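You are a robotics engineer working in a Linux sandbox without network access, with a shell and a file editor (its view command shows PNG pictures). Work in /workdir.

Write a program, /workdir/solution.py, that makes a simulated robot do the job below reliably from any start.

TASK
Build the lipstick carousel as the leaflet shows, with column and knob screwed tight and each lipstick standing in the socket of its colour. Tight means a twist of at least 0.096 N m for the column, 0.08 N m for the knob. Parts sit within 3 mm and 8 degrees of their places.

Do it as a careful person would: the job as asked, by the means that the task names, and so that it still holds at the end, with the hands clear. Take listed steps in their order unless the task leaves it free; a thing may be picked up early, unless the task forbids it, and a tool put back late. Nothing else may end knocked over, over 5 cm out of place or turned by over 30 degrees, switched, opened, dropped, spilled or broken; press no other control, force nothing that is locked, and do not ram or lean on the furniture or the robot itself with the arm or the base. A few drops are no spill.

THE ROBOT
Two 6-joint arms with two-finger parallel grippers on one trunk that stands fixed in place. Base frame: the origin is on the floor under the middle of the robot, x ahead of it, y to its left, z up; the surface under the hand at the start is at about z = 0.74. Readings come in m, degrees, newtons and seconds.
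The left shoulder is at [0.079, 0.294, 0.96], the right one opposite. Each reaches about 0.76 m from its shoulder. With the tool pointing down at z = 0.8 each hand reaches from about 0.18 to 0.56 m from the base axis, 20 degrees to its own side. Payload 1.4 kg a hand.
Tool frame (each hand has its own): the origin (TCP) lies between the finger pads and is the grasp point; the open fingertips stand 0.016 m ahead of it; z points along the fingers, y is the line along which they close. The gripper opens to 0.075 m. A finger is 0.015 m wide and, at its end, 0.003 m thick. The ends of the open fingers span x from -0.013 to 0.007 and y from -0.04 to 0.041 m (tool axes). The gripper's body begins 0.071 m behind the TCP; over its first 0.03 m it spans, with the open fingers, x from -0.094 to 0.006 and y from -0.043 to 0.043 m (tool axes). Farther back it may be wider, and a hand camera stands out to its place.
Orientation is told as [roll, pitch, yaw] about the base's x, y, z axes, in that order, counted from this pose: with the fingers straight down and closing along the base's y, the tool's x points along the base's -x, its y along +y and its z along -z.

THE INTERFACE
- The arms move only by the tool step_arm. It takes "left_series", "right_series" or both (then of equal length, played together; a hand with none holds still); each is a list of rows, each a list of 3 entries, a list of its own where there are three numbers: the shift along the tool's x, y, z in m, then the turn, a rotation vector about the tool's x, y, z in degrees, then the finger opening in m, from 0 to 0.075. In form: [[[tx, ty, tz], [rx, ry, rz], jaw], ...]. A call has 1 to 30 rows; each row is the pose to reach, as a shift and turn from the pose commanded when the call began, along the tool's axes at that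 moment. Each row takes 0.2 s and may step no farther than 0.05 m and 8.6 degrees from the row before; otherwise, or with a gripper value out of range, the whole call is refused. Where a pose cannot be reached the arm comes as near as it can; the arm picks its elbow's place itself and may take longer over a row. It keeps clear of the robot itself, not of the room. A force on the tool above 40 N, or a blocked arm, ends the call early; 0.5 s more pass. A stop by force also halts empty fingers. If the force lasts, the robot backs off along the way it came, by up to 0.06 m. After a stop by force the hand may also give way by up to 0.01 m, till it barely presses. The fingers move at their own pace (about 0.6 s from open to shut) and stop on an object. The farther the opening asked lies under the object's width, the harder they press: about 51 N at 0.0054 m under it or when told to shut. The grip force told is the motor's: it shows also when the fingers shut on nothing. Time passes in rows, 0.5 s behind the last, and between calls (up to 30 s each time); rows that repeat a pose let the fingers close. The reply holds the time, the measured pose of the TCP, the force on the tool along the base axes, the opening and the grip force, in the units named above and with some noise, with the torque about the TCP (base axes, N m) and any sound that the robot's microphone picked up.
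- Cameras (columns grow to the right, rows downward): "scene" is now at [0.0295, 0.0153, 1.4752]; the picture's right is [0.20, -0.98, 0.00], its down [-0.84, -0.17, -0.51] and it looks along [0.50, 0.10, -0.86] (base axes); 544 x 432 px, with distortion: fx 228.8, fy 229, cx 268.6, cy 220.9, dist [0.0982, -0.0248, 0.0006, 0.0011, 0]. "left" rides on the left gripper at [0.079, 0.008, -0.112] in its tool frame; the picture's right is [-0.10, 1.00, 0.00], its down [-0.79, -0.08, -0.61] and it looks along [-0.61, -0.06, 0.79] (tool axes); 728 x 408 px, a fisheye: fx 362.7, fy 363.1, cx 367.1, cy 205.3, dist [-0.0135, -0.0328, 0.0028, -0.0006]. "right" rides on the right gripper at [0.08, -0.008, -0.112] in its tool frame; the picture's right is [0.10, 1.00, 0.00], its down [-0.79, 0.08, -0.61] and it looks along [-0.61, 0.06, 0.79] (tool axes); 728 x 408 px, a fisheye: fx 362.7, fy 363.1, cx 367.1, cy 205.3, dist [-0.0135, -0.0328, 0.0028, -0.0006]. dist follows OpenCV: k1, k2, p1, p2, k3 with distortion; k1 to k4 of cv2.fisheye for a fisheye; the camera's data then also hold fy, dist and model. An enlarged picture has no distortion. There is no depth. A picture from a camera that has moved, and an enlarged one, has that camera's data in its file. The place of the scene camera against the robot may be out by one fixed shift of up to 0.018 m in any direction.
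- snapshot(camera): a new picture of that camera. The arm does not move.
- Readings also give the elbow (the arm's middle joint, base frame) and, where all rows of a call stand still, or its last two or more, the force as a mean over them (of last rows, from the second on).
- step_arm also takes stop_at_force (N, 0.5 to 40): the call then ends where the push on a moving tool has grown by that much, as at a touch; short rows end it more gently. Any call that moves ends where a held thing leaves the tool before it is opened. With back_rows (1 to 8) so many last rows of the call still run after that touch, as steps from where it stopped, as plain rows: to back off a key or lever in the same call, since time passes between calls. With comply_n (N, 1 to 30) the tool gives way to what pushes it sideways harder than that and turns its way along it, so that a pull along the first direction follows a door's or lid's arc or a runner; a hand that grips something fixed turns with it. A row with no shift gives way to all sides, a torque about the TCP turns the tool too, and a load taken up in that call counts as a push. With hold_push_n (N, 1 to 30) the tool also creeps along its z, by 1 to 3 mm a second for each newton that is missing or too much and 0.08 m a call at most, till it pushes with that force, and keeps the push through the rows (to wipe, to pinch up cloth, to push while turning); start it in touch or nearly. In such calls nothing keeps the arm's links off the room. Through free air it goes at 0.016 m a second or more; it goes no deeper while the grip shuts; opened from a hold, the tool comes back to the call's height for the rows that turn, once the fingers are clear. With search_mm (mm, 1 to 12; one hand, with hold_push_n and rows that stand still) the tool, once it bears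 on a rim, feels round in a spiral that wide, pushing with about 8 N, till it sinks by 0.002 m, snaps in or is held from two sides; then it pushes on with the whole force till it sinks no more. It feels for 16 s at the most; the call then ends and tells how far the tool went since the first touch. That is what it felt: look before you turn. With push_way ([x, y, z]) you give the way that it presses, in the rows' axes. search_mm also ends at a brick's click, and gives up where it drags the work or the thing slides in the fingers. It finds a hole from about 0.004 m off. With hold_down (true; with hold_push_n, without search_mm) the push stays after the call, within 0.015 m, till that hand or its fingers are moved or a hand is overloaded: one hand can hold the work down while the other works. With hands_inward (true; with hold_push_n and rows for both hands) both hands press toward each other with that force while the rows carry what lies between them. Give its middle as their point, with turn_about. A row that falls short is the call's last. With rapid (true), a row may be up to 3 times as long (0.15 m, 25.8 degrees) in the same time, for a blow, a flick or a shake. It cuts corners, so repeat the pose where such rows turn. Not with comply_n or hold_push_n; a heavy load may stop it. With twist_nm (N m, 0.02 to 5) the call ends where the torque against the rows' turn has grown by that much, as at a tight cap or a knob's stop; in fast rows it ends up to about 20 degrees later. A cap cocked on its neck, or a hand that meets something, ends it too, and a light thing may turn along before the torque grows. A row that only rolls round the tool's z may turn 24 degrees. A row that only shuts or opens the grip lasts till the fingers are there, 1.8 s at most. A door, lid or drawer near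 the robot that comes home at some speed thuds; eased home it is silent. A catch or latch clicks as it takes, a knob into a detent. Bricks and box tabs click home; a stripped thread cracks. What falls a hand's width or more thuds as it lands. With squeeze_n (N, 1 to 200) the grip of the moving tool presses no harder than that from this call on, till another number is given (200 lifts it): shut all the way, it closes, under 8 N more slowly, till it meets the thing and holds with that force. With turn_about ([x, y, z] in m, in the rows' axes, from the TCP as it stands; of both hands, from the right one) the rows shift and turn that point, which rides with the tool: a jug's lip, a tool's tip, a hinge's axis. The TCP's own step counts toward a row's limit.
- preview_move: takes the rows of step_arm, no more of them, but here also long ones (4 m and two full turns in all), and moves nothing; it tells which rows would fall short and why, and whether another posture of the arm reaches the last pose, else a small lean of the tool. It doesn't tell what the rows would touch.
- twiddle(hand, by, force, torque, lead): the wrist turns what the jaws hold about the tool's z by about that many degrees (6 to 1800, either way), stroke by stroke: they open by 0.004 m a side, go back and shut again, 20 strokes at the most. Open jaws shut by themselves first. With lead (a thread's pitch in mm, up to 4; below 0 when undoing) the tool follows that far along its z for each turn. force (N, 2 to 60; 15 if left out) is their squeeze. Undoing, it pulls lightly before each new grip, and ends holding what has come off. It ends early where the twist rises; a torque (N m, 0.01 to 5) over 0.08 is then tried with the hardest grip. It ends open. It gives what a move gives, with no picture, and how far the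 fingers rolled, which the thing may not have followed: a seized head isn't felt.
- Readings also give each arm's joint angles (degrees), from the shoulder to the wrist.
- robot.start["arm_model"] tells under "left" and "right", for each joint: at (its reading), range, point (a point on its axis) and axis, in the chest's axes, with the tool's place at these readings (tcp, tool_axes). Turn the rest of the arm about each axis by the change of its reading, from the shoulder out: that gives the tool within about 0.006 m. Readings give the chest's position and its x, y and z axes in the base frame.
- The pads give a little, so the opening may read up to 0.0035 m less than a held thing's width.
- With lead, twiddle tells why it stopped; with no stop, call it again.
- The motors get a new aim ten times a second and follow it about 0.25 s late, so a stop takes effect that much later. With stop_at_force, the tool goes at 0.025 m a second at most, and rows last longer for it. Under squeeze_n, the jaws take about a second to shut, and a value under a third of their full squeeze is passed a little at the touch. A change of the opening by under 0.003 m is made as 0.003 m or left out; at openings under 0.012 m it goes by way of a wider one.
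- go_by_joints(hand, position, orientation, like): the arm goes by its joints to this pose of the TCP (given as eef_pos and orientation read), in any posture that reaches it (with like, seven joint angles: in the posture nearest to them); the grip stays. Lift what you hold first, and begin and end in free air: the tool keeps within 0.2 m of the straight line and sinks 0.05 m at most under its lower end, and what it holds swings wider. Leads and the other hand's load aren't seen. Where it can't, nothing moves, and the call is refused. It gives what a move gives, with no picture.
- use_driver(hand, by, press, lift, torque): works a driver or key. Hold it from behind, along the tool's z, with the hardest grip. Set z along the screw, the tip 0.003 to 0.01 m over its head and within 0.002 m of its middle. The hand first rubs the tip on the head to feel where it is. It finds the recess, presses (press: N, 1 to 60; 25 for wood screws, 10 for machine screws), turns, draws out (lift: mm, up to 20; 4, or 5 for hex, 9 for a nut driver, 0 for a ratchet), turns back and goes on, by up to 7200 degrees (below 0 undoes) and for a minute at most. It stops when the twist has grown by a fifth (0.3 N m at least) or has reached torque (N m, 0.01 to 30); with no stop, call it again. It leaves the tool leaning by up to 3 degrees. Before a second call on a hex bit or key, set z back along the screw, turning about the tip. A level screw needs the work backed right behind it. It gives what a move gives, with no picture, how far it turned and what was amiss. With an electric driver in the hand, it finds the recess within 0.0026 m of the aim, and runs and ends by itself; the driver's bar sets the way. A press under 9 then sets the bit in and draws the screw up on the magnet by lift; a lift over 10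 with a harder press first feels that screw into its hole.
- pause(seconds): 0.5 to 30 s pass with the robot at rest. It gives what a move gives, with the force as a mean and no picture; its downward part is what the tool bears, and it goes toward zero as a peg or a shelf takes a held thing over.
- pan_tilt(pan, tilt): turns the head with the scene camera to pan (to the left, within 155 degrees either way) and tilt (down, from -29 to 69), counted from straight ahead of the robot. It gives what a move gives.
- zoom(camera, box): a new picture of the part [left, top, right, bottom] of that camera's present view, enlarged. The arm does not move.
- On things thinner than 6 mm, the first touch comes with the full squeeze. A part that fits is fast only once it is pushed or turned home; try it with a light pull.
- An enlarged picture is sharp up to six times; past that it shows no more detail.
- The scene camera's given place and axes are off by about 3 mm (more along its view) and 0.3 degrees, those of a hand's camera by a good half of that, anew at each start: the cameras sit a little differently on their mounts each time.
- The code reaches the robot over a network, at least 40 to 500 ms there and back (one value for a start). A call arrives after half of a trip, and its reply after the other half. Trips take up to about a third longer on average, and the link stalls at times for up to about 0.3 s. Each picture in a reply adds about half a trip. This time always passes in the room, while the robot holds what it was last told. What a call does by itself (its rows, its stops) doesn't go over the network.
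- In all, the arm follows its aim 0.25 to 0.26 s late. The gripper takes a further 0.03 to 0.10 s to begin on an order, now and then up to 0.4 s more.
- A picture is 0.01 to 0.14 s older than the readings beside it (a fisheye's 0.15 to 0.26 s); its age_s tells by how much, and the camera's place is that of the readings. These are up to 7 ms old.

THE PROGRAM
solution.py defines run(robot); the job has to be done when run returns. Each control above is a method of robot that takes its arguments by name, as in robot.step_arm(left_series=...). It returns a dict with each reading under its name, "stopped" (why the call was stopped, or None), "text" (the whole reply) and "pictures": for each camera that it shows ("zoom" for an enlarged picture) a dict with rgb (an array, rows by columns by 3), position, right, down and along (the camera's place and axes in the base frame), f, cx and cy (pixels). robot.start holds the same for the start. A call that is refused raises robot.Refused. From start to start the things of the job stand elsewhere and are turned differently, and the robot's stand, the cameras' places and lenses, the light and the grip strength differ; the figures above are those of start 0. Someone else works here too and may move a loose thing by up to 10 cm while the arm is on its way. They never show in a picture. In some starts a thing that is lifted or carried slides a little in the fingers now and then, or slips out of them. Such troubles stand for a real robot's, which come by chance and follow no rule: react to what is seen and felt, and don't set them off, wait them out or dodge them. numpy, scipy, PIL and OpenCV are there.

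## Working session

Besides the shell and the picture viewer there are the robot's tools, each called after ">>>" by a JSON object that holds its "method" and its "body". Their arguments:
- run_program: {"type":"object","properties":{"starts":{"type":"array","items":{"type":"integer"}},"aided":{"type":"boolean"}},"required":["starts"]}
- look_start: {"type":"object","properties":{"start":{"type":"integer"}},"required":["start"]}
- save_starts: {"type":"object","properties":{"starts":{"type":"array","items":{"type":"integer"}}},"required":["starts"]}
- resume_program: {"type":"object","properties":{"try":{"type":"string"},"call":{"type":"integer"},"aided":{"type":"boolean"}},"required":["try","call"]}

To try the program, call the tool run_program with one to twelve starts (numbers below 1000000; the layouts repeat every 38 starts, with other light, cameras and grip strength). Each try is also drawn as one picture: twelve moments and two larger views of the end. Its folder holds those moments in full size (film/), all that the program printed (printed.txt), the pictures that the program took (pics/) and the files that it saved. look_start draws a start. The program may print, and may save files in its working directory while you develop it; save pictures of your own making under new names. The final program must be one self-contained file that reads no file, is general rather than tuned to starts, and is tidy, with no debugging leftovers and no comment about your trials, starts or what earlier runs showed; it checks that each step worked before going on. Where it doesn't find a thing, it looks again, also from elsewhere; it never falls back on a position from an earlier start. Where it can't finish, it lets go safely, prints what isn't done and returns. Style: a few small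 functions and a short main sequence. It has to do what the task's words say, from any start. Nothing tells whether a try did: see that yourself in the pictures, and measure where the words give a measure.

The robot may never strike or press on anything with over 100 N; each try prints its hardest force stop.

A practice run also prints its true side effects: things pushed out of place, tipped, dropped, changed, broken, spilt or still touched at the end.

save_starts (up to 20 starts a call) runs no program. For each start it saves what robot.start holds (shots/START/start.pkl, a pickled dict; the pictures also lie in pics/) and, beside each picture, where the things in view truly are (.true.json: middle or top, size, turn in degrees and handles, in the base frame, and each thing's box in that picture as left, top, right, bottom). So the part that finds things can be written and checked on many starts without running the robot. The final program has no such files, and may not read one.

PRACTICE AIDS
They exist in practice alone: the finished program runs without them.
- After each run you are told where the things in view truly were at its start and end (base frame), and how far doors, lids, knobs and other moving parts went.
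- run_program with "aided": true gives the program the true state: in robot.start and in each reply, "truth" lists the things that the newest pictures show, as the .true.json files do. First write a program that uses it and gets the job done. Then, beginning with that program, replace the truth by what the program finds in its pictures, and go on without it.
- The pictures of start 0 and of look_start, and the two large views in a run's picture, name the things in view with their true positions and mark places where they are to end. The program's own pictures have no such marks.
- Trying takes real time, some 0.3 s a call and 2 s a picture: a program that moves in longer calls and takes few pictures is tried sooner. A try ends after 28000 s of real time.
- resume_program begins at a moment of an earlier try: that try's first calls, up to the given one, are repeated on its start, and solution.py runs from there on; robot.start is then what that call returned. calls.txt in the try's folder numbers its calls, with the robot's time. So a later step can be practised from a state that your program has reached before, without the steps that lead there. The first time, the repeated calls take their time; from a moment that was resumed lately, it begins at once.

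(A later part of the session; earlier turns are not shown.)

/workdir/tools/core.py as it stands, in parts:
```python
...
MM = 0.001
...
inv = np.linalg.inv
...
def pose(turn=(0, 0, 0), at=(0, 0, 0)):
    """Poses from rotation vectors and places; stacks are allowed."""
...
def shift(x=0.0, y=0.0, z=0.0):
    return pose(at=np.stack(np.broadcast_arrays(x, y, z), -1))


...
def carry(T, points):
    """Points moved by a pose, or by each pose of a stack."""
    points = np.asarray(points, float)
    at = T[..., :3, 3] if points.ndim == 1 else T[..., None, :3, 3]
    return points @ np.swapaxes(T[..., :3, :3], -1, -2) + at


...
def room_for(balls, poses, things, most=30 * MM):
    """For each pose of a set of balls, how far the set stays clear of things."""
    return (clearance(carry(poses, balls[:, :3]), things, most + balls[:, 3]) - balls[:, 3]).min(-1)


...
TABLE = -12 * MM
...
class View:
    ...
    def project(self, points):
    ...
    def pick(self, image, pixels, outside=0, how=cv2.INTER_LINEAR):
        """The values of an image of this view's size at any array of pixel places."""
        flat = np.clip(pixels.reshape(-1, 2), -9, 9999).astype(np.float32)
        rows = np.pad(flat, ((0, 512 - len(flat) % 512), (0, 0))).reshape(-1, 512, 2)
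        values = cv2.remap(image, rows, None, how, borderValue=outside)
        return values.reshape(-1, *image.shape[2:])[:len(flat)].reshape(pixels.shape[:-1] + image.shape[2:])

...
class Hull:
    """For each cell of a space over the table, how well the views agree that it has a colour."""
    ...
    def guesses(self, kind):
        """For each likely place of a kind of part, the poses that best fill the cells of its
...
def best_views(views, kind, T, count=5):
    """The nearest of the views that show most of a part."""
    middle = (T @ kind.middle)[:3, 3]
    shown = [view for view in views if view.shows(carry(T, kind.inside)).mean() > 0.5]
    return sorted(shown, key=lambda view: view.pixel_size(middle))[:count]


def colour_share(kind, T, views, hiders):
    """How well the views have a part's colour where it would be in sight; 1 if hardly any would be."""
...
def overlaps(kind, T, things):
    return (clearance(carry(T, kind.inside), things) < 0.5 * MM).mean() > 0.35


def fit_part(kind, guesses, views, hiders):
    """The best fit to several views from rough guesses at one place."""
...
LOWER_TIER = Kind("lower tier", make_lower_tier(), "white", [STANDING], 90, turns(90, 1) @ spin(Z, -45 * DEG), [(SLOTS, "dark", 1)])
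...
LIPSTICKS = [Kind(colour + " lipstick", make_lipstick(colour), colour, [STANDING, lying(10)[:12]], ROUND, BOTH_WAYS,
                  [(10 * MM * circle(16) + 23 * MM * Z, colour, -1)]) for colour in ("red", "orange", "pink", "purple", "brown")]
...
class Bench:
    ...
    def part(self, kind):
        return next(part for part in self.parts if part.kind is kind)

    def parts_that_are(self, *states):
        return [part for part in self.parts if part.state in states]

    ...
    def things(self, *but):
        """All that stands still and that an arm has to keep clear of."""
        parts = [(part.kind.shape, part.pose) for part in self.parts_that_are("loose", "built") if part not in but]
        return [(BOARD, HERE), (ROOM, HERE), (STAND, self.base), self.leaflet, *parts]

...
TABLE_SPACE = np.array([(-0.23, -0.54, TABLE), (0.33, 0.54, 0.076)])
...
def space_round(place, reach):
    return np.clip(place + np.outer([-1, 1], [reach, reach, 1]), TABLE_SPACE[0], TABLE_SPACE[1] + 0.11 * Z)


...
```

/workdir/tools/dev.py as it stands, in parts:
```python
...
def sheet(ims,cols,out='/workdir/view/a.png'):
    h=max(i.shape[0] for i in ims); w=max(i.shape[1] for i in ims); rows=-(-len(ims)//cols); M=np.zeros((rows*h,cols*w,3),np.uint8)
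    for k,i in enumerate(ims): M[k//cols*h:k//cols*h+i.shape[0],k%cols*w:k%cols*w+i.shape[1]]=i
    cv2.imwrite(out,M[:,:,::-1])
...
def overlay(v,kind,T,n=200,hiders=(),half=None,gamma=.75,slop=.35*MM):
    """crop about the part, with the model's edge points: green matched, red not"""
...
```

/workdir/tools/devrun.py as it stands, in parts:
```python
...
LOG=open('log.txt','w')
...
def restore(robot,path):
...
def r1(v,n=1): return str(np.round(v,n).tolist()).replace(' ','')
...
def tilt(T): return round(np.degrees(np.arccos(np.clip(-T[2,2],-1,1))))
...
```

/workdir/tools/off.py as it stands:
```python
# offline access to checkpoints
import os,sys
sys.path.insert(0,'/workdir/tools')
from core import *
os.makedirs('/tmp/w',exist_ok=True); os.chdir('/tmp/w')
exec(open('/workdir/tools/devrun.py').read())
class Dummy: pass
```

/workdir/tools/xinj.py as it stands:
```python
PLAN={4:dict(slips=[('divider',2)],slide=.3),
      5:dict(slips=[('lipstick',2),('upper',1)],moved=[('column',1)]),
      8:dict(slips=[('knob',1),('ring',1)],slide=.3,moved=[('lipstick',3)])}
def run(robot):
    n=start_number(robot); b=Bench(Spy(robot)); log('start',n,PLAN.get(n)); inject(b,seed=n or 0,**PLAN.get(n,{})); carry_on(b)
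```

```bash
cd /workdir; cut -c1-210 runs/035_start8/log.txt | grep -v "let go\|creep" | head -90; wc -l runs/035_start8/log.txt
```

```text
start 8 {'slips': [('knob', 1), ('ring', 1)], 'slide': 0.3, 'moved': [('lipstick', 3)]}
## 0 make_room upper tier call 16 t 42
 found call 100 [('divide', 'l', '[48.0,88.0,30.0]', 0, 1), ('divide', 'l', '[48.0,118.0,30.0]', 0, 1), ('divide', 'l', '[48.0,148.0,30.0]', 0, 1), ('divide', 'l', '[48.0,178.0,30.0]', 0, 1), ('red li', 'l', '[
   aside column
 take column left call 100 merit -2.6 w 25 at [-8.0,0.0,19.0] tilts 4 4 from [94.0,83.0,13.0] to [-113.0,399.0,1.0] 90
   part 104 [0.0,-0.0,-0.6,0.4,-0.3,-0.0] 0.81 l ([-0.0, 0.3, 0.6], 90.0, 90)
   grip 112 [-0.4,-0.8,0.3,0.5,-0.0,-0.3] 0.81/77 L ([-0.7, -0.6, 0.3], 91.0, 90)
   part 119 [-0.0,-0.0,0.1,-0.4,2.1,0.0] 0.73 L ([-0.4, -1.0, 0.5], 90.0, 90)
   aside red lipstick
 take red lipstick left call 119 merit -3.3 w 19 at [-10.0,0.0,31.0] tilts 7 7 from [101.0,-31.0,-2.0] to [-78.0,179.0,10.0] 90
   part 123 [-0.0,-0.0,0.9,-0.3,-0.9,-0.0] 0.71 l ([-1.1, -0.8, -0.3], 89.9, 90)
   carousel False [0.0,0.0,0.0] 0.62/13 [0.0,0.0] l foot[0.0,0.0,33.0]y-90t0
   grip 131 [0.9,-0.4,0.2,0.6,1.4,-0.3] 0.88/69 l ([-0.7, 0.2, 0.4], 89.3, 90)
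   carousel False [0.0,0.0,0.0] 1.00/21 [0.0,0.0] l foot[0.0,0.0,33.0]y-90t0
   part 138 [0.0,-0.0,0.3,0.2,-0.5,0.0] 0.43 l ([6.0, 9.6, -13.0], 90.0, 67)
   part 141 [0.0,-0.0,0.4,0.3,-0.5,-0.0] 0.43 ll ([6.1, 9.6, -13.0], 90.0, 67)
   aside orange lipstick
 take orange lipstick left call 141 merit -2.0 w 19 at [-2.0,0.0,57.0] tilts 0 0 from [-16.0,-89.0,1.0] to [-150.0,-180.0,-12.0] 0
   part 144 [-0.0,0.0,-0.0,0.3,-0.2,0.0] 0.61 l ([0.5, -0.2, 0.8], 0.2, 0)
   carousel False [0.0,0.0,0.0] 0.81/17 [0.0,0.0] l foot[0.0,0.0,33.0]y-90t0
   grip 152 [0.3,-0.6,0.0,0.8,-0.2,0.1] 0.76/55 l ([0.1, -0.0, 0.5], 0.7, 1)
   carousel False [0.0,0.0,0.0] 0.86/18 [0.0,0.0] l foot[0.0,0.0,33.0]y-90t0
   part 159 [0.0,0.0,0.0,-0.6,-0.1,0.0] 0.77 l ([0.4, -0.1, 0.0], 0.0, 0)
## 1 build_in bearing ring call 159 t 398
 take bearing ring left call 159 merit -1.2 w 48 at [-5.0,0.0,18.0] tilts 20 20 from [-22.0,142.0,1.0] to [0.0,0.0,16.0] 0
   part 162 [0.0,-0.0,-0.0,-0.1,0.5,-0.0] 1.00 l ([-0.6, -0.1, 0.4], 0.0, 0)
 INJECT slip call 168 at [-22.0,32.0,106.0]
 !! put call 170: injected slip
 found call 277 [('bearin', 'm', '[-21.0,32.0,111.0]', 7, 0)]
 !! build_in call 277: the bearing ring is not to be found
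 found call 382 [('bearin', 'm', '[-21.0,32.0,111.0]', 7, 0)]
 !! build_in call 382: the bearing ring is not to be found
   part 395 [-0.0,-0.0,0.2,-0.0,-0.3,-0.0] 0.87 lll ([-0.1, -0.3, 0.1], 0.1, 0)
   part 395 [-0.0,-0.0,0.0,0.1,0.1,0.0] 0.81 ll ([0.2, -0.3, -0.2], 0.1, 0)
 found call 395 [('bearin', 'l', '[-21.0,32.0,20.0]', 1, 0)]
 take bearing ring left call 395 merit -0.2 w 48 at [-2.0,0.0,17.0] tilts 1 0 from [-21.0,32.0,16.0] to [0.0,0.0,16.0] 0
   part 398 [-0.1,0.6,0.0,0.3,-0.4,-0.8] 0.81 l ([0.3, -0.3, -1.1], 0.3, 0)
   grip 408 [0.1,-2.7,-0.0,-0.5,-0.1,0.1] 0.86/86 rl ([-0.2, 0.6, -1.0], 2.7, 0)
   dabs [7.2] [-0.4,0.1,0.0]
   part 422 [1.2,-0.4,-0.0,0.0,0.1,-1.0] 0.55 rl ([1.1, 0.1, -1.2], 1.3, 0)
   part 426 [1.8,-0.4,-0.0,-0.4,0.1,-0.9] 0.59 rll ([0.6, -0.0, -1.0], 1.8, 0)
## 2 build_in lower tier call 426 t 1001
 take lower tier left call 426 merit -0.0 w 28 at [-0.0,-1.0,31.0] tilts 3 4 from [31.0,313.0,1.0] to [0.0,-0.0,24.0] 0
 !! see_part call 430: the lower tier is not where it should be
 found call 534 [('lower ', 'm', '[31.0,313.0,16.0]', 1, 0)]
 !! build_in call 534: the lower tier is not to be found
 found call 639 [('lower ', 'm', '[31.0,313.0,16.0]', 1, 0)]
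 !! build_in call 639: the lower tier is not to be found
 found call 746 [('lower ', 'm', '[31.0,313.0,16.0]', 1, 0)]
 !! build_in call 746: the lower tier is not to be found
 found call 851 [('lower ', 'm', '[31.0,313.0,16.0]', 1, 0)]
 !! build_in call 851: the lower tier is not to be found
 found call 955 [('lower ', 'm', '[31.0,313.0,16.0]', 1, 0)]
 !! build_in call 955: the lower tier is not to be found
 found call 1061 [('lower ', 'm', '[31.0,313.0,16.0]', 1, 0)]
 !! build_in call 1061: the lower tier is not to be found
 found call 1167 [('lower ', 'm', '[31.0,313.0,16.0]', 1, 0)]
 !! build_in call 1167: the lower tier is not to be found
 found call 1271 [('lower ', 'm', '[31.0,313.0,16.0]', 1, 0)]
 !! build_in call 1271: the lower tier is not to be found
 found call 1376 [('lower ', 'm', '[31.0,313.0,16.0]', 1, 0)]
 !! build_in call 1376: the lower tier is not to be found
72 runs/035_start8/log.txt
```

```bash
cd /workdir; cut -c1-210 runs/035_start5/log.txt | awk '/INJECT|!!|TRUTH|found|##|no way|aside|hand over|enter|SHORT|twists|take/'
```

```text
## 0 make_room upper tier call 15 t 40
 found call 46 [('divide', 'l', '[48.0,88.0,30.0]', 0, 1), ('divide', 'l', '[48.0,118.0,30.0]', 0, 1), ('divide', 'l', '[48.0,148.0,30.0]', 0, 1), ('divide', 'l', '[48.0,178.0,30.0]', 0, 1), ('red li', 'l', '[4
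## 1 build_in bearing ring call 46 t 98
 take bearing ring right call 46 merit -0.7 w 48 at [0.0,0.0,19.0] tilts 2 2 from [-17.0,112.0,0.0] to [0.0,0.0,16.0] 0
   SHORT 69 0, 0.0, 71.7, 57.2, 91.9, -42.4] right_elbow: [0.206, -0.136, 1.133] right hand out of reach, approached as far as the arm can: row 5 (row 5: the arm would meet
## 2 build_in lower tier call 76 t 168
 take lower tier left call 76 merit -0.0 w 28 at [-0.0,-0.0,30.0] tilts 4 4 from [31.0,315.0,0.0] to [0.0,-0.0,24.0] 0
## 3 build_in divider call 105 t 227
 take divider left call 105 merit -0.0 w 3 at [-1.0,0.0,54.0] tilts 0 0 from [48.0,88.0,0.0] to [-44.0,8.0,29.0] 0
 take divider left call 137 merit -0.0 w 3 at [-1.0,0.0,54.0] tilts 0 0 from [48.0,118.0,0.0] to [9.0,45.0,29.0] 0
   SHORT 152 9, 0.0, 66.6, 69.2, 94.1, -55.9] left_elbow: [0.2059, 0.1451, 1.1402] left hand out of reach, approached as far as the arm can: row 2 (row 2: the arm would meet
   SHORT 153 9, 0.0, 66.6, 69.2, 94.1, -55.9] left_elbow: [0.2059, 0.1451, 1.1402] left hand out of reach, approached as far as the arm can: row 1 (row 1: the arm would meet
   SHORT 154 47.2, 0.0, 66.5, 69.4, 94.4, -55.8] left_elbow: [0.2059, 0.144, 1.14] left hand out of reach, approached as far as the arm can: row 1 (row 1: the arm would meet
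   SHORT 155 .1, 0.0, 66.0, 69.9, 94.4, -55.9] left_elbow: [0.2059, 0.145, 1.1401] left hand out of reach, approached as far as the arm can: row 2 (row 2: the arm would meet
   SHORT 156 1, 0.0, 66.3, 69.8, 94.4, -55.8] left_elbow: [0.2061, 0.1442, 1.1399] left hand out of reach, approached as far as the arm can: row 1 (row 1: the arm would meet
   SHORT 157 1, 0.0, 65.9, 70.2, 94.7, -55.8] left_elbow: [0.2061, 0.1442, 1.1399] left hand out of reach, approached as far as the arm can: row 2 (row 2: the arm would meet
   SHORT 158 1, 0.0, 65.9, 70.2, 94.7, -55.8] left_elbow: [0.2061, 0.1442, 1.1399] left hand out of reach, approached as far as the arm can: row 1 (row 1: the arm would meet
   SHORT 159 .0, 0.0, 65.4, 70.8, 94.7, -55.8] left_elbow: [0.2059, 0.145, 1.1401] left hand out of reach, approached as far as the arm can: row 2 (row 2: the arm would meet
   SHORT 160 .0, 0.0, 65.4, 70.8, 94.7, -55.8] left_elbow: [0.2059, 0.145, 1.1401] left hand out of reach, approached as far as the arm can: row 1 (row 1: the arm would meet
   SHORT 161 .0, 0.0, 65.0, 71.2, 94.9, -55.8] left_elbow: [0.2059, 0.145, 1.1401] left hand out of reach, approached as far as the arm can: row 2 (row 2: the arm would meet
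   SHORT 162 .0, 0.0, 65.0, 71.2, 94.9, -55.8] left_elbow: [0.2059, 0.145, 1.1401] left hand out of reach, approached as far as the arm can: row 1 (row 1: the arm would meet
   SHORT 163 .9, 0.0, 64.5, 71.7, 94.9, -55.8] left_elbow: [0.2059, 0.145, 1.1401] left hand out of reach, approached as far as the arm can: row 2 (row 2: the arm would meet
   SHORT 164 7.1, 0.0, 64.4, 71.9, 95.3, -55.7] left_elbow: [0.2059, 0.1439, 1.14] left hand out of reach, approached as far as the arm can: row 1 (row 1: the arm would meet
   SHORT 165 2, 0.0, 63.8, 72.4, 95.3, -55.7] left_elbow: [0.2059, 0.1439, 1.1392] left hand out of reach, approached as far as the arm can: row 2 (row 2: the arm would meet
   SHORT 166 1, 0.0, 64.0, 72.3, 95.3, -55.7] left_elbow: [0.2061, 0.1438, 1.1399] left hand out of reach, approached as far as the arm can: row 1 (row 1: the arm would meet
   SHORT 167 1, 0.0, 63.5, 72.9, 95.3, -55.7] left_elbow: [0.2061, 0.1438, 1.1399] left hand out of reach, approached as far as the arm can: row 2 (row 2: the arm would meet
   SHORT 168 2, 0.0, 63.4, 72.9, 95.3, -55.7] left_elbow: [0.2061, 0.1438, 1.1392] left hand out of reach, approached as far as the arm can: row 1 (row 1: the arm would meet
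   SHORT 169 7.1, 0.0, 63.3, 73.0, 95.3, -55.7] left_elbow: [0.206, 0.144, 1.1401] left hand out of reach, approached as far as the arm can: row 2 (row 2: the arm would meet
   SHORT 170 7.1, 0.0, 63.3, 73.0, 95.3, -55.7] left_elbow: [0.206, 0.144, 1.1401] left hand out of reach, approached as far as the arm can: row 1 (row 1: the arm would meet
   SHORT 171 7.2, 0.0, 62.7, 73.6, 95.3, -55.7] left_elbow: [0.206, 0.144, 1.1401] left hand out of reach, approached as far as the arm can: row 2 (row 2: the arm would meet
   SHORT 172 7.2, 0.0, 62.7, 73.6, 95.3, -55.7] left_elbow: [0.206, 0.144, 1.1401] left hand out of reach, approached as far as the arm can: row 1 (row 1: the arm would meet
   enter False [0.1,8.1,-0.6,-2.5,0.4,43.9] [-1.0,1.0,-0.0]
   SHORT 180 .6, 0.0, 65.7, 70.2, 94.6, -56.1] left_elbow: [0.2072, 0.1439, 1.138] left hand out of reach, approached as far as the arm can: row 1 (row 1: the arm would meet
   SHORT 181 .6, 0.0, 65.7, 70.2, 94.6, -56.1] left_elbow: [0.2072, 0.1439, 1.138] left hand out of reach, approached as far as the arm can: row 1 (row 1: the arm would meet
   SHORT 182 .7, 0.0, 65.2, 70.6, 94.6, -56.1] left_elbow: [0.2079, 0.1432, 1.138] left hand out of reach, approached as far as the arm can: row 2 (row 2: the arm would meet
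   SHORT 183 .7, 0.0, 65.5, 70.4, 94.6, -56.1] left_elbow: [0.208, 0.1439, 1.1381] left hand out of reach, approached as far as the arm can: row 1 (row 1: the arm would meet
   SHORT 184 .6, 0.0, 65.2, 70.9, 94.6, -56.1] left_elbow: [0.208, 0.1439, 1.1381] left hand out of reach, approached as far as the arm can: row 2 (row 2: the arm would meet
   SHORT 185 .6, 0.0, 65.0, 70.8, 94.9, -55.6] left_elbow: [0.2071, 0.1429, 1.138] left hand out of reach, approached as far as the arm can: row 1 (row 1: the arm would meet
   SHORT 186 .7, 0.0, 64.3, 71.4, 94.9, -55.6] left_elbow: [0.2079, 0.1431, 1.138] left hand out of reach, approached as far as the arm can: row 2 (row 2: the arm would meet
   SHORT 187 .7, 0.0, 64.3, 71.5, 94.9, -55.6] left_elbow: [0.2079, 0.1431, 1.138] left hand out of reach, approached as far as the arm can: row 1 (row 1: the arm would meet
   SHORT 188 8.0, 0.0, 63.5, 72.4, 95.2, -55.7] left_elbow: [0.208, 0.1429, 1.137] left hand out of reach, approached as far as the arm can: row 2 (row 2: the arm would meet
   SHORT 189 8.0, 0.0, 63.5, 72.4, 95.2, -55.7] left_elbow: [0.208, 0.1429, 1.137] left hand out of reach, approached as far as the arm can: row 1 (row 1: the arm would meet
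   SHORT 190 8.0, 0.0, 63.3, 72.5, 95.2, -55.6] left_elbow: [0.208, 0.1429, 1.137] left hand out of reach, approached as far as the arm can: row 2 (row 2: the arm would meet
   SHORT 191 8.0, 0.0, 63.3, 72.5, 95.2, -55.6] left_elbow: [0.208, 0.1429, 1.137] left hand out of reach, approached as far as the arm can: row 1 (row 1: the arm would meet
   SHORT 192 7.9, 0.0, 62.9, 73.0, 95.2, -55.6] left_elbow: [0.208, 0.1429, 1.137] left hand out of reach, approached as far as the arm can: row 2 (row 2: the arm would meet
   SHORT 193 7.9, 0.0, 63.2, 72.9, 95.2, -55.6] left_elbow: [0.208, 0.1429, 1.137] left hand out of reach, approached as far as the arm can: row 1 (row 1: the arm would meet
   SHORT 194 .8, 0.0, 62.8, 73.4, 95.2, -55.5] left_elbow: [0.2069, 0.1421, 1.137] left hand out of reach, approached as far as the arm can: row 2 (row 2: the arm would meet
   SHORT 195 .8, 0.0, 62.7, 73.5, 95.2, -55.5] left_elbow: [0.2069, 0.1421, 1.137] left hand out of reach, approached as far as the arm can: row 1 (row 1: the arm would meet
   SHORT 196 .7, 0.0, 63.0, 73.4, 95.2, -55.5] left_elbow: [0.207, 0.1429, 1.1381] left hand out of reach, approached as far as the arm can: row 2 (row 2: the arm would meet
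   SHORT 197 .7, 0.0, 63.0, 73.4, 95.2, -55.5] left_elbow: [0.207, 0.1429, 1.1381] left hand out of reach, approached as far as the arm can: row 1 (row 1: the arm would meet
   SHORT 198 .6, 0.0, 62.8, 73.7, 95.5, -55.5] left_elbow: [0.207, 0.1429, 1.1381] left hand out of reach, approached as far as the arm can: row 2 (row 2: the arm would meet
   SHORT 199 .6, 0.0, 63.0, 73.6, 95.5, -55.5] left_elbow: [0.207, 0.1429, 1.1381] left hand out of reach, approached as far as the arm can: row 1 (row 1: the arm would meet
   enter False [0.1,8.5,0.1,-3.9,-0.8,39.9] [0.0,-1.0,1.0]
   SHORT 208 .1, 0.0, 64.8, 70.9, 94.5, -56.2] left_elbow: [0.2089, 0.1429, 1.136] left hand out of reach, approached as far as the arm can: row 1 (row 1: the arm would meet
   SHORT 209 .1, 0.0, 64.8, 70.9, 94.5, -56.2] left_elbow: [0.2089, 0.1429, 1.136] left hand out of reach, approached as far as the arm can: row 1 (row 1: the arm would meet
   SHORT 210 .1, 0.0, 64.4, 71.3, 94.5, -56.2] left_elbow: [0.2089, 0.1429, 1.136] left hand out of reach, approached as far as the arm can: row 2 (row 2: the arm would meet
   SHORT 211 .1, 0.0, 64.4, 71.3, 94.5, -56.2] left_elbow: [0.2089, 0.1429, 1.136] left hand out of reach, approached as far as the arm can: row 1 (row 1: the arm would meet
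   SHORT 212 0, 0.0, 64.3, 71.7, 94.5, -56.1] left_elbow: [0.2082, 0.1429, 1.1372] left hand out of reach, approached as far as the arm can: row 2 (row 2: the arm would meet
   SHORT 213 0, 0.0, 64.3, 71.7, 94.5, -56.1] left_elbow: [0.2082, 0.1429, 1.1372] left hand out of reach, approached as far as the arm can: row 1 (row 1: the arm would meet
   SHORT 214 9, 0.0, 63.8, 72.3, 94.8, -56.1] left_elbow: [0.2081, 0.1421, 1.1369] left hand out of reach, approached as far as the arm can: row 2 (row 2: the arm would meet
   SHORT 215 9, 0.0, 63.8, 72.3, 94.8, -56.1] left_elbow: [0.2081, 0.1421, 1.1369] left hand out of reach, approached as far as the arm can: row 1 (row 1: the arm would meet
   SHORT 216 9, 0.0, 63.4, 72.7, 94.8, -56.1] left_elbow: [0.2081, 0.1421, 1.1369] left hand out of reach, approached as far as the arm can: row 2 (row 2: the arm would meet
   SHORT 217 9, 0.0, 63.5, 72.7, 94.8, -56.1] left_elbow: [0.2081, 0.1421, 1.1369] left hand out of reach, approached as far as the arm can: row 1 (row 1: the arm would meet
   SHORT 218 .1, 0.0, 62.5, 73.3, 95.0, -55.6] left_elbow: [0.2079, 0.142, 1.1361] left hand out of reach, approached as far as the arm can: row 2 (row 2: the arm would meet
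   SHORT 219 .1, 0.0, 62.5, 73.3, 95.0, -55.6] left_elbow: [0.2079, 0.142, 1.1361] left hand out of reach, approached as far as the arm can: row 1 (row 1: the arm would meet
   SHORT 220 8, 0.0, 63.0, 73.3, 95.0, -55.6] left_elbow: [0.2072, 0.1431, 1.1369] left hand out of reach, approached as far as the arm can: row 2 (row 2: the arm would meet
   SHORT 221 9, 0.0, 63.1, 73.3, 95.1, -55.6] left_elbow: [0.2071, 0.1421, 1.1368] left hand out of reach, approached as far as the arm can: row 1 (row 1: the arm would meet
   SHORT 222 8, 0.0, 62.9, 73.4, 95.3, -55.6] left_elbow: [0.2071, 0.1421, 1.1368] left hand out of reach, approached as far as the arm can: row 2 (row 2: the arm would meet
   SHORT 223 8, 0.0, 62.9, 73.4, 95.3, -55.6] left_elbow: [0.2071, 0.1421, 1.1368] left hand out of reach, approached as far as the arm can: row 1 (row 1: the arm would meet
   SHORT 224 8, 0.0, 62.4, 74.0, 95.3, -55.6] left_elbow: [0.2071, 0.1421, 1.1368] left hand out of reach, approached as far as the arm can: row 2 (row 2: the arm would meet
   SHORT 225 8, 0.0, 62.7, 73.8, 95.3, -55.6] left_elbow: [0.2071, 0.1421, 1.1368] left hand out of reach, approached as far as the arm can: row 1 (row 1: the arm would meet
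   SHORT 226 .6, 0.0, 62.8, 73.8, 95.3, -55.6] left_elbow: [0.2058, 0.1431, 1.138] left hand out of reach, approached as far as the arm can: row 2 (row 2: the arm would meet
   SHORT 227 48.1, 0.0, 62.2, 74.3, 95.6, -55.6] left_elbow: [0.207, 0.141, 1.136] left hand out of reach, approached as far as the arm can: row 1 (row 1: the arm would meet
   enter False [0.1,9.3,-0.2,-4.6,-1.1,40.1] [-5.0,5.0,0.0]
   SHORT 235 8, 0.0, 65.4, 70.4, 94.6, -56.2] left_elbow: [0.2079, 0.1431, 1.1369] left hand out of reach, approached as far as the arm can: row 1 (row 1: the arm would meet
   SHORT 236 8, 0.0, 65.4, 70.4, 94.6, -56.2] left_elbow: [0.2079, 0.1431, 1.1369] left hand out of reach, approached as far as the arm can: row 1 (row 1: the arm would meet
   SHORT 237 8, 0.0, 64.9, 70.9, 94.6, -56.2] left_elbow: [0.2079, 0.1431, 1.1369] left hand out of reach, approached as far as the arm can: row 2 (row 2: the arm would meet
   SHORT 238 .1, 0.0, 64.6, 71.3, 94.9, -56.1] left_elbow: [0.208, 0.1419, 1.1361] left hand out of reach, approached as far as the arm can: row 1 (row 1: the arm would meet
   SHORT 239 0, 0.0, 64.2, 71.8, 94.9, -56.1] left_elbow: [0.2081, 0.1419, 1.1368] left hand out of reach, approached as far as the arm can: row 2 (row 2: the arm would meet
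   SHORT 240 0, 0.0, 64.2, 71.8, 94.9, -56.1] left_elbow: [0.2081, 0.1419, 1.1368] left hand out of reach, approached as far as the arm can: row 1 (row 1: the arm would meet
   SHORT 241 0, 0.0, 64.1, 72.1, 94.9, -56.1] left_elbow: [0.2081, 0.1431, 1.1369] left hand out of reach, approached as far as the arm can: row 2 (row 2: the arm would meet
   SHORT 242 0, 0.0, 64.1, 72.1, 94.9, -56.1] left_elbow: [0.2081, 0.1431, 1.1369] left hand out of reach, approached as far as the arm can: row 1 (row 1: the arm would meet
   SHORT 243 .8, 0.0, 63.9, 72.4, 95.2, -56.1] left_elbow: [0.2072, 0.143, 1.1372] left hand out of reach, approached as far as the arm can: row 2 (row 2: the arm would meet
   SHORT 244 .8, 0.0, 64.0, 72.4, 95.2, -56.1] left_elbow: [0.2072, 0.143, 1.1372] left hand out of reach, approached as far as the arm can: row 1 (row 1: the arm would meet
   SHORT 245 .9, 0.0, 63.4, 72.8, 95.2, -56.1] left_elbow: [0.2072, 0.143, 1.1372] left hand out of reach, approached as far as the arm can: row 2 (row 2: the arm would meet
   SHORT 246 .8, 0.0, 63.8, 72.7, 95.2, -56.1] left_elbow: [0.2072, 0.143, 1.1372] left hand out of reach, approached as far as the arm can: row 1 (row 1: the arm would meet
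   SHORT 247 .7, 0.0, 63.6, 73.0, 95.2, -56.1] left_elbow: [0.207, 0.1431, 1.1379] left hand out of reach, approached as far as the arm can: row 2 (row 2: the arm would meet
   SHORT 248 8, 0.0, 63.4, 73.0, 95.4, -55.6] left_elbow: [0.2071, 0.1421, 1.1371] left hand out of reach, approached as far as the arm can: row 1 (row 1: the arm would meet
   SHORT 249 .8, 0.0, 62.9, 73.6, 95.4, -55.6] left_elbow: [0.2071, 0.1431, 1.137] left hand out of reach, approached as far as the arm can: row 2 (row 2: the arm would meet
   SHORT 250 .8, 0.0, 63.0, 73.4, 95.4, -55.6] left_elbow: [0.2072, 0.1419, 1.137] left hand out of reach, approached as far as the arm can: row 1 (row 1: the arm would meet
   SHORT 251 .8, 0.0, 62.8, 73.7, 95.4, -55.6] left_elbow: [0.2069, 0.1432, 1.137] left hand out of reach, approached as far as the arm can: row 2 (row 2: the arm would meet
   SHORT 252 .8, 0.0, 62.8, 73.7, 95.4, -55.6] left_elbow: [0.2069, 0.1432, 1.137] left hand out of reach, approached as far as the arm can: row 1 (row 1: the arm would meet
   SHORT 253 48.2, 0.0, 62.0, 74.4, 95.8, -55.6] left_elbow: [0.208, 0.142, 1.136] left hand out of reach, approached as far as the arm can: row 2 (row 2: the arm would meet
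   SHORT 254 .3, 0.0, 62.0, 74.4, 95.8, -55.6] left_elbow: [0.2079, 0.141, 1.1362] left hand out of reach, approached as far as the arm can: row 1 (row 1: the arm would meet
   enter False [-0.1,9.1,0.1,-5.6,-0.3,39.8] [1.0,-1.0,-0.0]
   SHORT 262 .3, 0.0, 65.7, 70.3, 94.0, -56.9] left_elbow: [0.207, 0.1449, 1.1389] left hand out of reach, approached as far as the arm can: row 2 (row 2: the arm would meet
   SHORT 263 .3, 0.0, 65.7, 70.3, 94.0, -56.9] left_elbow: [0.207, 0.1449, 1.1389] left hand out of reach, approached as far as the arm can: row 1 (row 1: the arm would meet
   SHORT 264 .3, 0.0, 65.4, 70.9, 94.0, -56.9] left_elbow: [0.207, 0.1449, 1.1389] left hand out of reach, approached as far as the arm can: row 2 (row 2: the arm would meet
   SHORT 265 .3, 0.0, 65.4, 70.8, 94.1, -56.8] left_elbow: [0.207, 0.1449, 1.1389] left hand out of reach, approached as far as the arm can: row 1 (row 1: the arm would meet
   SHORT 266 0, 0.0, 65.7, 70.8, 94.3, -56.8] left_elbow: [0.2058, 0.1451, 1.1399] left hand out of reach, approached as far as the arm can: row 2 (row 2: the arm would meet
   SHORT 267 0, 0.0, 65.7, 70.9, 94.3, -56.8] left_elbow: [0.2058, 0.1451, 1.1399] left hand out of reach, approached as far as the arm can: row 1 (row 1: the arm would meet
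   SHORT 268 .4, 0.0, 64.3, 72.2, 94.6, -56.2] left_elbow: [0.2071, 0.1439, 1.139] left hand out of reach, approached as far as the arm can: row 2 (row 2: the arm would meet
   SHORT 269 7.5, 0.0, 64.1, 72.2, 94.6, -56.2] left_elbow: [0.207, 0.144, 1.1379] left hand out of reach, approached as far as the arm can: row 1 (row 1: the arm would meet
   SHORT 270 7.6, 0.0, 63.3, 73.0, 94.6, -56.2] left_elbow: [0.207, 0.143, 1.1379] left hand out of reach, approached as far as the arm can: row 2 (row 2: the arm would meet
   SHORT 271 7.6, 0.0, 63.3, 73.0, 94.6, -56.2] left_elbow: [0.207, 0.143, 1.1379] left hand out of reach, approached as far as the arm can: row 1 (row 1: the arm would meet
   SHORT 272 7.6, 0.0, 63.0, 73.4, 94.6, -56.2] left_elbow: [0.207, 0.143, 1.1379] left hand out of reach, approached as far as the arm can: row 2 (row 2: the arm would meet
   SHORT 273 7.6, 0.0, 63.0, 73.4, 94.6, -56.2] left_elbow: [0.207, 0.143, 1.1379] left hand out of reach, approached as far as the arm can: row 1 (row 1: the arm would meet
   SHORT 274 7.6, 0.0, 62.7, 73.6, 94.8, -56.1] left_elbow: [0.207, 0.143, 1.1379] left hand out of reach, approached as far as the arm can: row 2 (row 2: the arm would meet
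   SHORT 275 7.6, 0.0, 62.7, 73.7, 94.8, -56.1] left_elbow: [0.207, 0.143, 1.1379] left hand out of reach, approached as far as the arm can: row 1 (row 1: the arm would meet
   SHORT 276 7.5, 0.0, 62.4, 74.0, 94.8, -56.1] left_elbow: [0.207, 0.143, 1.1379] left hand out of reach, approached as far as the arm can: row 2 (row 2: the arm would meet
   SHORT 277 7.5, 0.0, 62.4, 74.0, 94.8, -56.1] left_elbow: [0.207, 0.143, 1.1379] left hand out of reach, approached as far as the arm can: row 1 (row 1: the arm would meet
   SHORT 278 .2, 0.0, 63.1, 73.9, 94.8, -56.1] left_elbow: [0.206, 0.1441, 1.1388] left hand out of reach, approached as far as the arm can: row 2 (row 2: the arm would meet
   SHORT 279 .2, 0.0, 63.1, 73.9, 94.8, -56.1] left_elbow: [0.206, 0.1441, 1.1388] left hand out of reach, approached as far as the arm can: row 1 (row 1: the arm would meet
   SHORT 280 .4, 0.0, 61.9, 74.6, 95.1, -56.1] left_elbow: [0.2072, 0.1438, 1.139] left hand out of reach, approached as far as the arm can: row 2 (row 2: the arm would meet
   SHORT 281 4, 0.0, 62.0, 74.5, 95.1, -56.1] left_elbow: [0.2059, 0.1439, 1.1391] left hand out of reach, approached as far as the arm can: row 1 (row 1: the arm would meet
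   enter False [0.3,8.1,-0.1,-3.1,0.3,45.3] [0.0,-1.0,0.0]
 !! put call 282: the divider does not go in
 take divider left call 307 merit -0.0 w 3 at [-1.0,0.0,54.0] tilts 0 0 from [48.0,88.0,0.0] to [9.0,45.0,29.0] 0
 take divider left call 339 merit -0.0 w 3 at [-4.0,0.0,57.0] tilts 9 9 from [48.0,148.0,0.0] to [-9.0,-44.0,29.0] 0
 take divider left call 370 merit -0.0 w 3 at [-2.0,0.0,34.0] tilts 8 7 from [48.0,177.0,-0.0] to [44.0,-9.0,29.0] 0
## 4 check divider call 401 t 667
## 5 build_in column call 411 t 689
 take column right call 411 merit -2.9 w 25 at [8.0,0.0,37.0] tilts 1 1 from [-64.0,-155.0,12.0] to [-128.0,-383.0,0.0] 90
 INJECT moved [33.0,0.0,0.0]
   TRUTH call 416 column at [-106.0,-143.0,12.0] t91 off 40
 !! take call 416: things have moved
 take column right call 416 merit -3.2 w 25 at [13.0,0.0,39.0] tilts 2 5 from [-64.0,-154.0,9.0] to [-128.0,-383.0,0.0] 90
   TRUTH call 427 column at [-150.0,-420.0,36.0] t88 off 4
 take column right call 434 merit -2.4 w 10 at [-12.0,0.0,77.0] tilts 23 78 from [-129.0,-383.0,0.0] to [-1.0,0.0,60.0] 0
## 6 screw column call 468 t 813
   twists [0.03, 0.05, 0.03, 0.04, 0.02, 0.02, 0.08, 0.06] squeeze 40
   twists [0.12, 0.45] squeeze 40
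   TRUTH call 524 bearing ring at [1.0,-5.0,20.0] t0 off 5
   TRUTH call 524 lower tier at [1.0,-4.0,39.0] t0 off 4
   TRUTH call 524 divider at [44.0,-20.0,59.0] t6 off 11
   TRUTH call 524 divider at [-13.0,-49.0,59.0] t0 off 6
   TRUTH call 524 divider at [16.0,38.0,59.0] t6 off 10
   TRUTH call 524 column at [1.0,-5.0,99.0] t0 off 5
## 7 build_in upper tier call 524 t 969
 take upper tier right call 524 merit -0.3 w 25 at [-1.0,-1.0,26.0] tilts 15 15 from [-40.0,-342.0,0.0] to [1.0,-5.0,106.0] 0
   TRUTH call 528 divider at [-44.0,6.0,59.0] t6 off 6
 INJECT slip call 534 at [-27.0,-331.0,43.0]
 !! put call 536: injected slip
   TRUTH call 542 upper tier at [-27.0,-332.0,12.0] t0 off 43
 found call 549 [('upper ', 'l', '[-27.0,-331.0,12.0]', 0, 1)]
 take upper tier right call 549 merit -0.3 w 25 at [-1.0,-1.0,26.0] tilts 15 15 from [-27.0,-331.0,0.0] to [1.0,-5.0,106.0] 0
## 8 build_in knob call 579 t 1069
 take knob right call 579 merit -0.0 w 27 at [-3.0,0.0,21.0] tilts 13 13 from [-62.0,-190.0,-0.0] to [1.0,-4.0,140.0] 0
   TRUTH call 605 divider at [45.0,-15.0,59.0] t6 off 5
## 9 screw knob call 608 t 1119
   twists [0.05, 0.06, 0.09, 0.06, 0.02, 0.01, 0.02, 0.07, 0.06, -0.01, 0.01, 0.05, 0.06, 0.18, 0.2, 0.43] squeeze 40
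## 10 read_collars () call 691 t 1357
## 11 build_in red lipstick call 708 t 1398
 take red lipstick right call 708 merit -0.2 w 19 at [-6.0,0.0,70.0] tilts 25 25 from [45.0,-93.0,1.0] to [-33.0,20.0,111.0] 0
 take orange lipstick right call 737 merit -0.1 w 19 at [-2.0,0.0,64.0] tilts 13 13 from [86.0,-70.0,1.0] to [-34.0,-28.0,111.0] 0
 INJECT slip call 747 at [-34.0,-27.0,155.0]
 !! put call 749: injected slip
   TRUTH call 755 lipstick at [-33.0,-28.0,147.0] t0 off 43
   TRUTH call 765 lipstick at [-35.0,-25.0,147.0] t0 off 43
 found call 830 [('orange', 'm', '[-35.0,-28.0,190.0]', 0, 0)]
 take pink lipstick right call 830 merit -3.3 w 19 at [-10.0,0.0,30.0] tilts 16 6 from [100.0,-203.0,-0.0] to [-33.0,-376.0,10.0] 90
 take pink lipstick right call 848 merit -0.7 w 19 at [-11.0,0.0,39.0] tilts 30 60 from [-32.0,-375.0,10.0] to [12.0,-44.0,111.0] 0
   TRUTH call 884 lipstick at [-39.0,-20.0,147.0] t0 off 44
   TRUTH call 884 lipstick at [3.0,-47.0,147.0] t0 off 6
 take purple lipstick left call 886 merit -2.8 w 19 at [11.0,0.0,66.0] tilts 13 13 from [-114.0,-94.0,-2.0] to [33.0,271.0,10.0] 90
   TRUTH call 900 lipstick at [13.0,236.0,44.0] t88 off 9
   TRUTH call 907 lipstick at [13.0,235.0,10.0] t90 off 5
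 take purple lipstick left call 907 merit -0.8 w 19 at [-12.0,0.0,35.0] tilts 26 64 from [31.0,266.0,9.0] to [42.0,-15.0,111.0] 0
 take brown lipstick right call 936 merit -0.1 w 19 at [-3.0,0.0,67.0] tilts 18 18 from [66.0,-160.0,1.0] to [23.0,30.0,111.0] 0
 !! build_in call 969: the orange lipstick is not to be found
 found call 985 [('orange', 'l', '[-39.0,-19.0,147.0]', 1, 0)]
## 12 check red lipstick call 985 t 1976
## DONE 995 2000.5
```

```bash
cd /workdir; export PYTHONPATH=$PYTHONPATH:/workdir/tools OMP_NUM_THREADS=1
sed -i "s/log('   SHORT',s.n,r\['text'\]\[r\['text'\].index('out of reach')-80:\]\[:160\].replace('\\\\n',' '))/log('   SHORT',s.n,r['text'][r['text'].index('out of reach')-11:][:200].replace('approached as far as the arm can: ','').replace('\\\\n',' '))/" tools/devrun.py; grep -n SHORT tools/devrun.py | cut -c1-250; sed -n 150,154p runs/035_start5/calls.txt; ls runs/035_start8 | tr '\n' ' '; cat > /tmp/t.py <<'EOF'
from off import *
b=restore(Dummy(),'/workdir/runs/035_start8/cp_s440.pkl') if os.path.exists('/workdir/runs/035_start8/cp_s440.pkl') else None
EOF
```

```text
14:            if 'out of reach' in r.get('text','') and n=='step_arm': log('   SHORT',s.n,r['text'][r['text'].index('out of reach')-11:][:200].replace('approached as far as the arm can: ','').replace('\n',' '))
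150 315.1 s pause
151 315.2 s snapshot
152 316.6 s step_arm
153 317.4 s step_arm
154 318.2 s step_arm
calls.txt cp_159.pkl cp_16.pkl cp_395.pkl cp_426.pkl cp_end.pkl cp_s1007.pkl cp_s1050.pkl cp_s1070.pkl cp_s1112.pkl cp_s1156.pkl cp_s1176.pkl cp_s1218.pkl cp_s1260.pkl cp_s1280.pkl cp_s1322.pkl cp_s1365.pkl cp_s183.pkl cp_s225.pkl cp_s267.pkl cp_s286.pkl cp_s329.pkl cp_s371.pkl cp_s391.pkl cp_s439.pkl cp_s47.pkl cp_s480.pkl cp_s523.pkl cp_s543.pkl cp_s585.pkl cp_s628.pkl cp_s648.pkl cp_s691.pkl cp_s735.pkl cp_s755.pkl cp_s797.pkl cp_s840.pkl cp_s860.pkl cp_s89.pkl cp_s902.pkl cp_s944.pkl cp_s965.pkl cp_v104.pkl cp_v112.pkl cp_v119.pkl cp_v123.pkl cp_v131.pkl cp_v138.pkl cp_v141.pkl cp_v144.pkl cp_v152.pkl cp_v159.pkl cp_v162.pkl cp_v395.pkl cp_v398.pkl cp_v408.pkl cp_v422.pkl cp_v426.pkl cp_v430.pkl film film.png log.txt pics printed.txt solution.py 
```

```bash
cd /workdir; export PYTHONPATH=$PYTHONPATH:/workdir/tools OMP_NUM_THREADS=1
sed -n 1,200p tools/show.py | head -40; cat > /tmp/t.py <<'EOF'
from off import *
import core
b=restore(Dummy(),'/workdir/runs/035_start8/cp_s439.pkl')
p=b.part(LOWER_TIER); print(len(b.views),[v.located for v in b.views])
hull=Hull(b.views,*space_round(p.middle*[1,1,0],.13+p.kind.size),b.things())
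for g in hull.guesses(p.kind):
    f=fit_part(p.kind,g,b.views,b.things())
    if f: print([r1(x[0][:3,3]/MM,0) for x in g],r1(f.pose[:3,3]/MM),180-tilt(f.pose),f.flat,f.sure,round(f.share,2),f.total,'afloat',room_for(p.kind.skin,f.pose,b.things())/MM,'col',colour_share(p.kind,f.pose,b.views,b.things()),overlaps(p.kind,f.pose,b.things()))
EOF
python /tmp/t.py
```

```text
# usage: show.py run n1 n2 ... : overlay of the part that was fitted at these calls
from off import *
import dev,sys
run=sys.argv[1]; ims=[]
for n in sys.argv[2:]:
    b=restore(Dummy(),f'/workdir/runs/{run}/cp_v{n}.pkl'); v=b.views[-1]; a=v.arm
    if a.part: k=a.part.kind; T=a.held; H=(); d=spread(1.5*DEG,.8*MM)
    else:
        p=min((p for p in b.parts if p.state=='loose'),key=lambda p:norm(p.middle-carry(a.tool,[0,0,.05]))); k=p.kind; T=p.pose; H=b.things(p,*b.arms); d=k.doubt(T,1.5*MM,p.flat)
    f=Fit(k.shape,T,d,[v],H,4*MM,slop=.25*MM); print(n,k.name,round(f.share,2),f.total)
    im=dev.overlay(v,k,f.pose,320,H,slop=.25*MM); cv2.putText(im,n,(2,12),0,.5,(0,255,255)); ims.append(im)
dev.sheet(ims,4)
3 [True, True, True]
['[5.0,262.0,2.0]', '[2.0,264.0,7.0]'] [3.7,262.3,1.2] 0 True False 0.44 1138 afloat -6.280357018113136 col 0.95852554 False
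['[2.0,271.0,2.0]', '[2.0,265.0,8.0]'] [1.0,268.1,0.5] 0 True False 0.91 1165 afloat -6.227669306099415 col 0.9467555 False
['[5.0,261.0,2.0]', '[2.0,266.0,9.0]'] [1.0,268.1,0.4] 0 False False 0.92 1165 afloat -6.202740594744682 col 0.94578373 False
['[4.0,270.0,1.0]', '[2.0,265.0,8.0]'] [1.0,268.1,0.5] 0 True False 0.91 1165 afloat -6.225817371159792 col 0.94653773 False
['[1.0,272.0,2.0]', '[2.0,265.0,8.0]'] [1.0,268.1,0.5] 0 True False 0.91 1164 afloat -6.228025071322918 col 0.94661546 False
['[4.0,269.0,29.0]', '[-7.0,268.0,31.0]', '[7.0,273.0,24.0]'] [1.3,266.3,32.4] 173 False False 0.64 216 afloat -5.744874477386475 col 0.9019833 False
['[9.0,274.0,41.0]', '[3.0,254.0,30.0]', '[13.0,283.0,53.0]'] [8.3,273.1,36.9] 154 False False 0.32 225 afloat -5.880209151655436 col 0.87789035 False
['[8.0,275.0,14.0]', '[-6.0,265.0,30.0]', '[-9.0,269.0,42.0]'] [7.5,272.8,10.0] 7 False False 0.29 1206 afloat -1.8051490187644958 col 0.9162344 False
['[8.0,275.0,38.0]', '[-5.0,276.0,37.0]', '[6.0,267.0,31.0]'] [3.8,267.0,28.8] 157 False False 0.34 219 afloat -7.052704691886902 col 0.9136253 False
```

```bash
cd /workdir; export PYTHONPATH=$PYTHONPATH:/workdir/tools OMP_NUM_THREADS=1
grep -h "found call \(91\|100\) " runs/035_start[48]/log.txt | tr -d "'" | cut -c150-; cat > /tmp/t.py <<'EOF'
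from off import *
for path in ('035_start8/cp_s47','035_start8/cp_s89','035_start4/cp_s'):
    import glob
    for f in sorted(glob.glob(f'/workdir/runs/{path}*.pkl'))[:3]:
        b=restore(Dummy(),f); Bi=inv(b.TB)
        print(f[-22:],len(b.views),[v.located for v in b.views].count(True),[p.kind.name for p in b.parts_that_are('lost')][:5],[(o['name'],r1(carry(Bi,o['centre'])/MM,0)) for o in b.robot.seen if 'lower' in o['name']])
EOF
python /tmp/t.py
```

```text
8.0,30.0], 0, 1), (red li, l, [-36.0,-102.0,37.0], 0, 1), (orange, l, [-158.0,17.0,-2.0], 90, 1), (pink l, l, [-150.0,-206.0,25.0], 0, 1), (purple, l, [136.0,93.0,8.0], 74, 0), (brown , l, [133.0,-65.0,16.0], 55, 0), (lower , l, [-30.0,317.0,15.0], 0, 1), (upper , l, [108.0,-304.0,10.0], 10, 0), (column, l, [-37.0,-144.0,13.0], 90, 1), (knob, l, [98.0,-14.0,14.0], 0, 1), (bearin, l, [-30.0,140.0,4.0], 0, 1)]
78.0,30.0], 0, 1), (red li, l, [137.0,-33.0,-2.0], 90, 1), (orange, l, [-16.0,-89.0,37.0], 0, 1), (pink l, m, False, False, 0), (purple, l, [140.0,-168.0,-2.0], 90, 1), (brown , l, [42.0,-164.0,37.0], 0, 1), (lower , l, [31.0,313.0,16.0], 1, 0), (upper , l, [-6.0,-348.0,12.0], 0, 1), (column, l, [89.0,41.0,13.0], 90, 1), (knob, l, [-32.0,-177.0,14.0], 0, 1), (bearin, l, [-22.0,142.0,4.0], 0, 1)]
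/035_start8/cp_s47.pkl 10 9 ['divider', 'divider', 'divider', 'divider', 'red lipstick'] [('lower tier', '[31.0,313.0,15.0]')]
/035_start8/cp_s89.pkl 10 10 ['pink lipstick'] [('lower tier', '[31.0,313.0,15.0]')]
035_start4/cp_s251.pkl 3 3 ['divider'] [('lower tier', '[0.0,0.0,39.0]')]
/035_start4/cp_s46.pkl 10 10 ['divider', 'divider', 'divider', 'divider', 'red lipstick'] [('lower tier', '[-30.0,317.0,15.0]')]
/035_start4/cp_s87.pkl 10 10 ['pink lipstick'] [('lower tier', '[-30.0,317.0,15.0]')]
```

```bash
cd /workdir; export PYTHONPATH=$PYTHONPATH:/workdir/tools OMP_NUM_THREADS=1
cat > /tmp/t.py <<'EOF'
from off import *
import dev
ims=[]
for f in ('035_start8/cp_s89','035_start4/cp_s87'):
    b=restore(Dummy(),f'/workdir/runs/{f}.pkl'); p=b.part(LIPSTICKS[2]); k=p.kind
    hull=Hull(b.views,*TABLE_SPACE,b.things())
    for g in list(hull.guesses(k))[:3]:
        ft=fit_part(k,g,b.views,b.things())
        if ft: print(f,r1(ft.pose[:3,3]/MM),180-tilt(ft.pose),ft.flat,ft.sure,round(ft.share,2),ft.total,'afloat',round(room_for(k.skin,ft.pose,b.things())/MM,1),'col',round(colour_share(k,ft.pose,best_views(b.views,k,ft.pose),b.things()),2),len(best_views(b.views,k,ft.pose)),round(ft.merit))
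    T=shift(-.124,-.277,TABLE) if '8/' in f else shift(-.150,-.206,TABLE)
    ft=fit_part(k,[(T,True)],b.views,b.things()); V=best_views(b.views,k,ft.pose); print('  true',r1(ft.pose[:3,3]/MM),180-tilt(ft.pose),ft.sure,round(ft.share,2),ft.total,len(V),[round(colour_share(k,ft.pose,[v],b.things()),2) for v in V],round(ft.merit))
    for v in V[:4]:
        ims.append(dev.overlay(v,k,ft.pose,240,b.things(),slop=.35*MM)); print('   tint',r1(np.median(v.pick(v.maps['tint'],v.project(carry(ft.pose,k.inside))),0),2),r1(v.cast,2))
dev.sheet(ims,4)
EOF
python /tmp/t.py; grep -n "def sheet" -A6 tools/dev.py
```

```text
035_start8/cp_s89 [-118.9,-277.2,-12.0] 0 True False 0.26 204 afloat -0.1 col 0.53 3 -6
035_start8/cp_s89 [-117.3,-277.3,-12.0] 0 True False 0.26 200 afloat -0.0 col 0.52 3 -7
035_start8/cp_s89 [-119.1,-277.1,-12.0] 0 True False 0.28 204 afloat 0.0 col 0.53 3 -2
  true [-123.8,-277.6,-11.6] 0 False 0.52 200 3 [np.float32(0.51), np.float32(0.6), np.float32(0.34)] 45
   tint [0.5199999809265137,-0.009999999776482582] [0.009999999776482582,0.029999999329447746]
   tint [0.5600000023841858,-0.019999999552965164] [0.009999999776482582,0.029999999329447746]
   tint [0.46000000834465027,0.05000000074505806] [0.009999999776482582,0.019999999552965164]
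035_start4/cp_s87 [-149.7,-206.4,-11.3] 0 True False 0.53 196 afloat 0.7 col 0.35 3 26
035_start4/cp_s87 [-138.8,-206.7,-11.7] 0 True False 0.1 229 afloat 0.2 col 0.25 4 -89
035_start4/cp_s87 [-138.7,-206.8,-12.1] 0 True False 0.11 233 afloat -0.1 col 0.25 4 -89
  true [-149.7,-206.4,-11.4] 0 False 0.53 198 3 [np.float32(0.33), np.float32(0.41), np.float32(0.3)] 27
   tint [0.5400000214576721,0.029999999329447746] [0.0,0.009999999776482582]
   tint [0.5400000214576721,0.05999999865889549] [-0.019999999552965164,-0.009999999776482582]
   tint [0.5299999713897705,0.05999999865889549] [-0.019999999552965164,-0.009999999776482582]
18:def sheet(ims,cols,out='/workdir/view/a.png'):
19-    h=max(i.shape[0] for i in ims); w=max(i.shape[1] for i in ims); rows=-(-len(ims)//cols); M=np.zeros((rows*h,cols*w,3),np.uint8)
20-    for k,i in enumerate(ims): M[k//cols*h:k//cols*h+i.shape[0],k%cols*w:k%cols*w+i.shape[1]]=i
21-    cv2.imwrite(out,M[:,:,::-1])
22-def section(view,c,half,z0,z1,k=10,axis=Z,step=5):
23-    c=np.array(c,float)*MM; u=unit(np.cross(axis,view.place[:3,3]-c))
24-    zs=np.arange(z1,z0,-1/k); rs=np.arange(-half,half,1/k)
```

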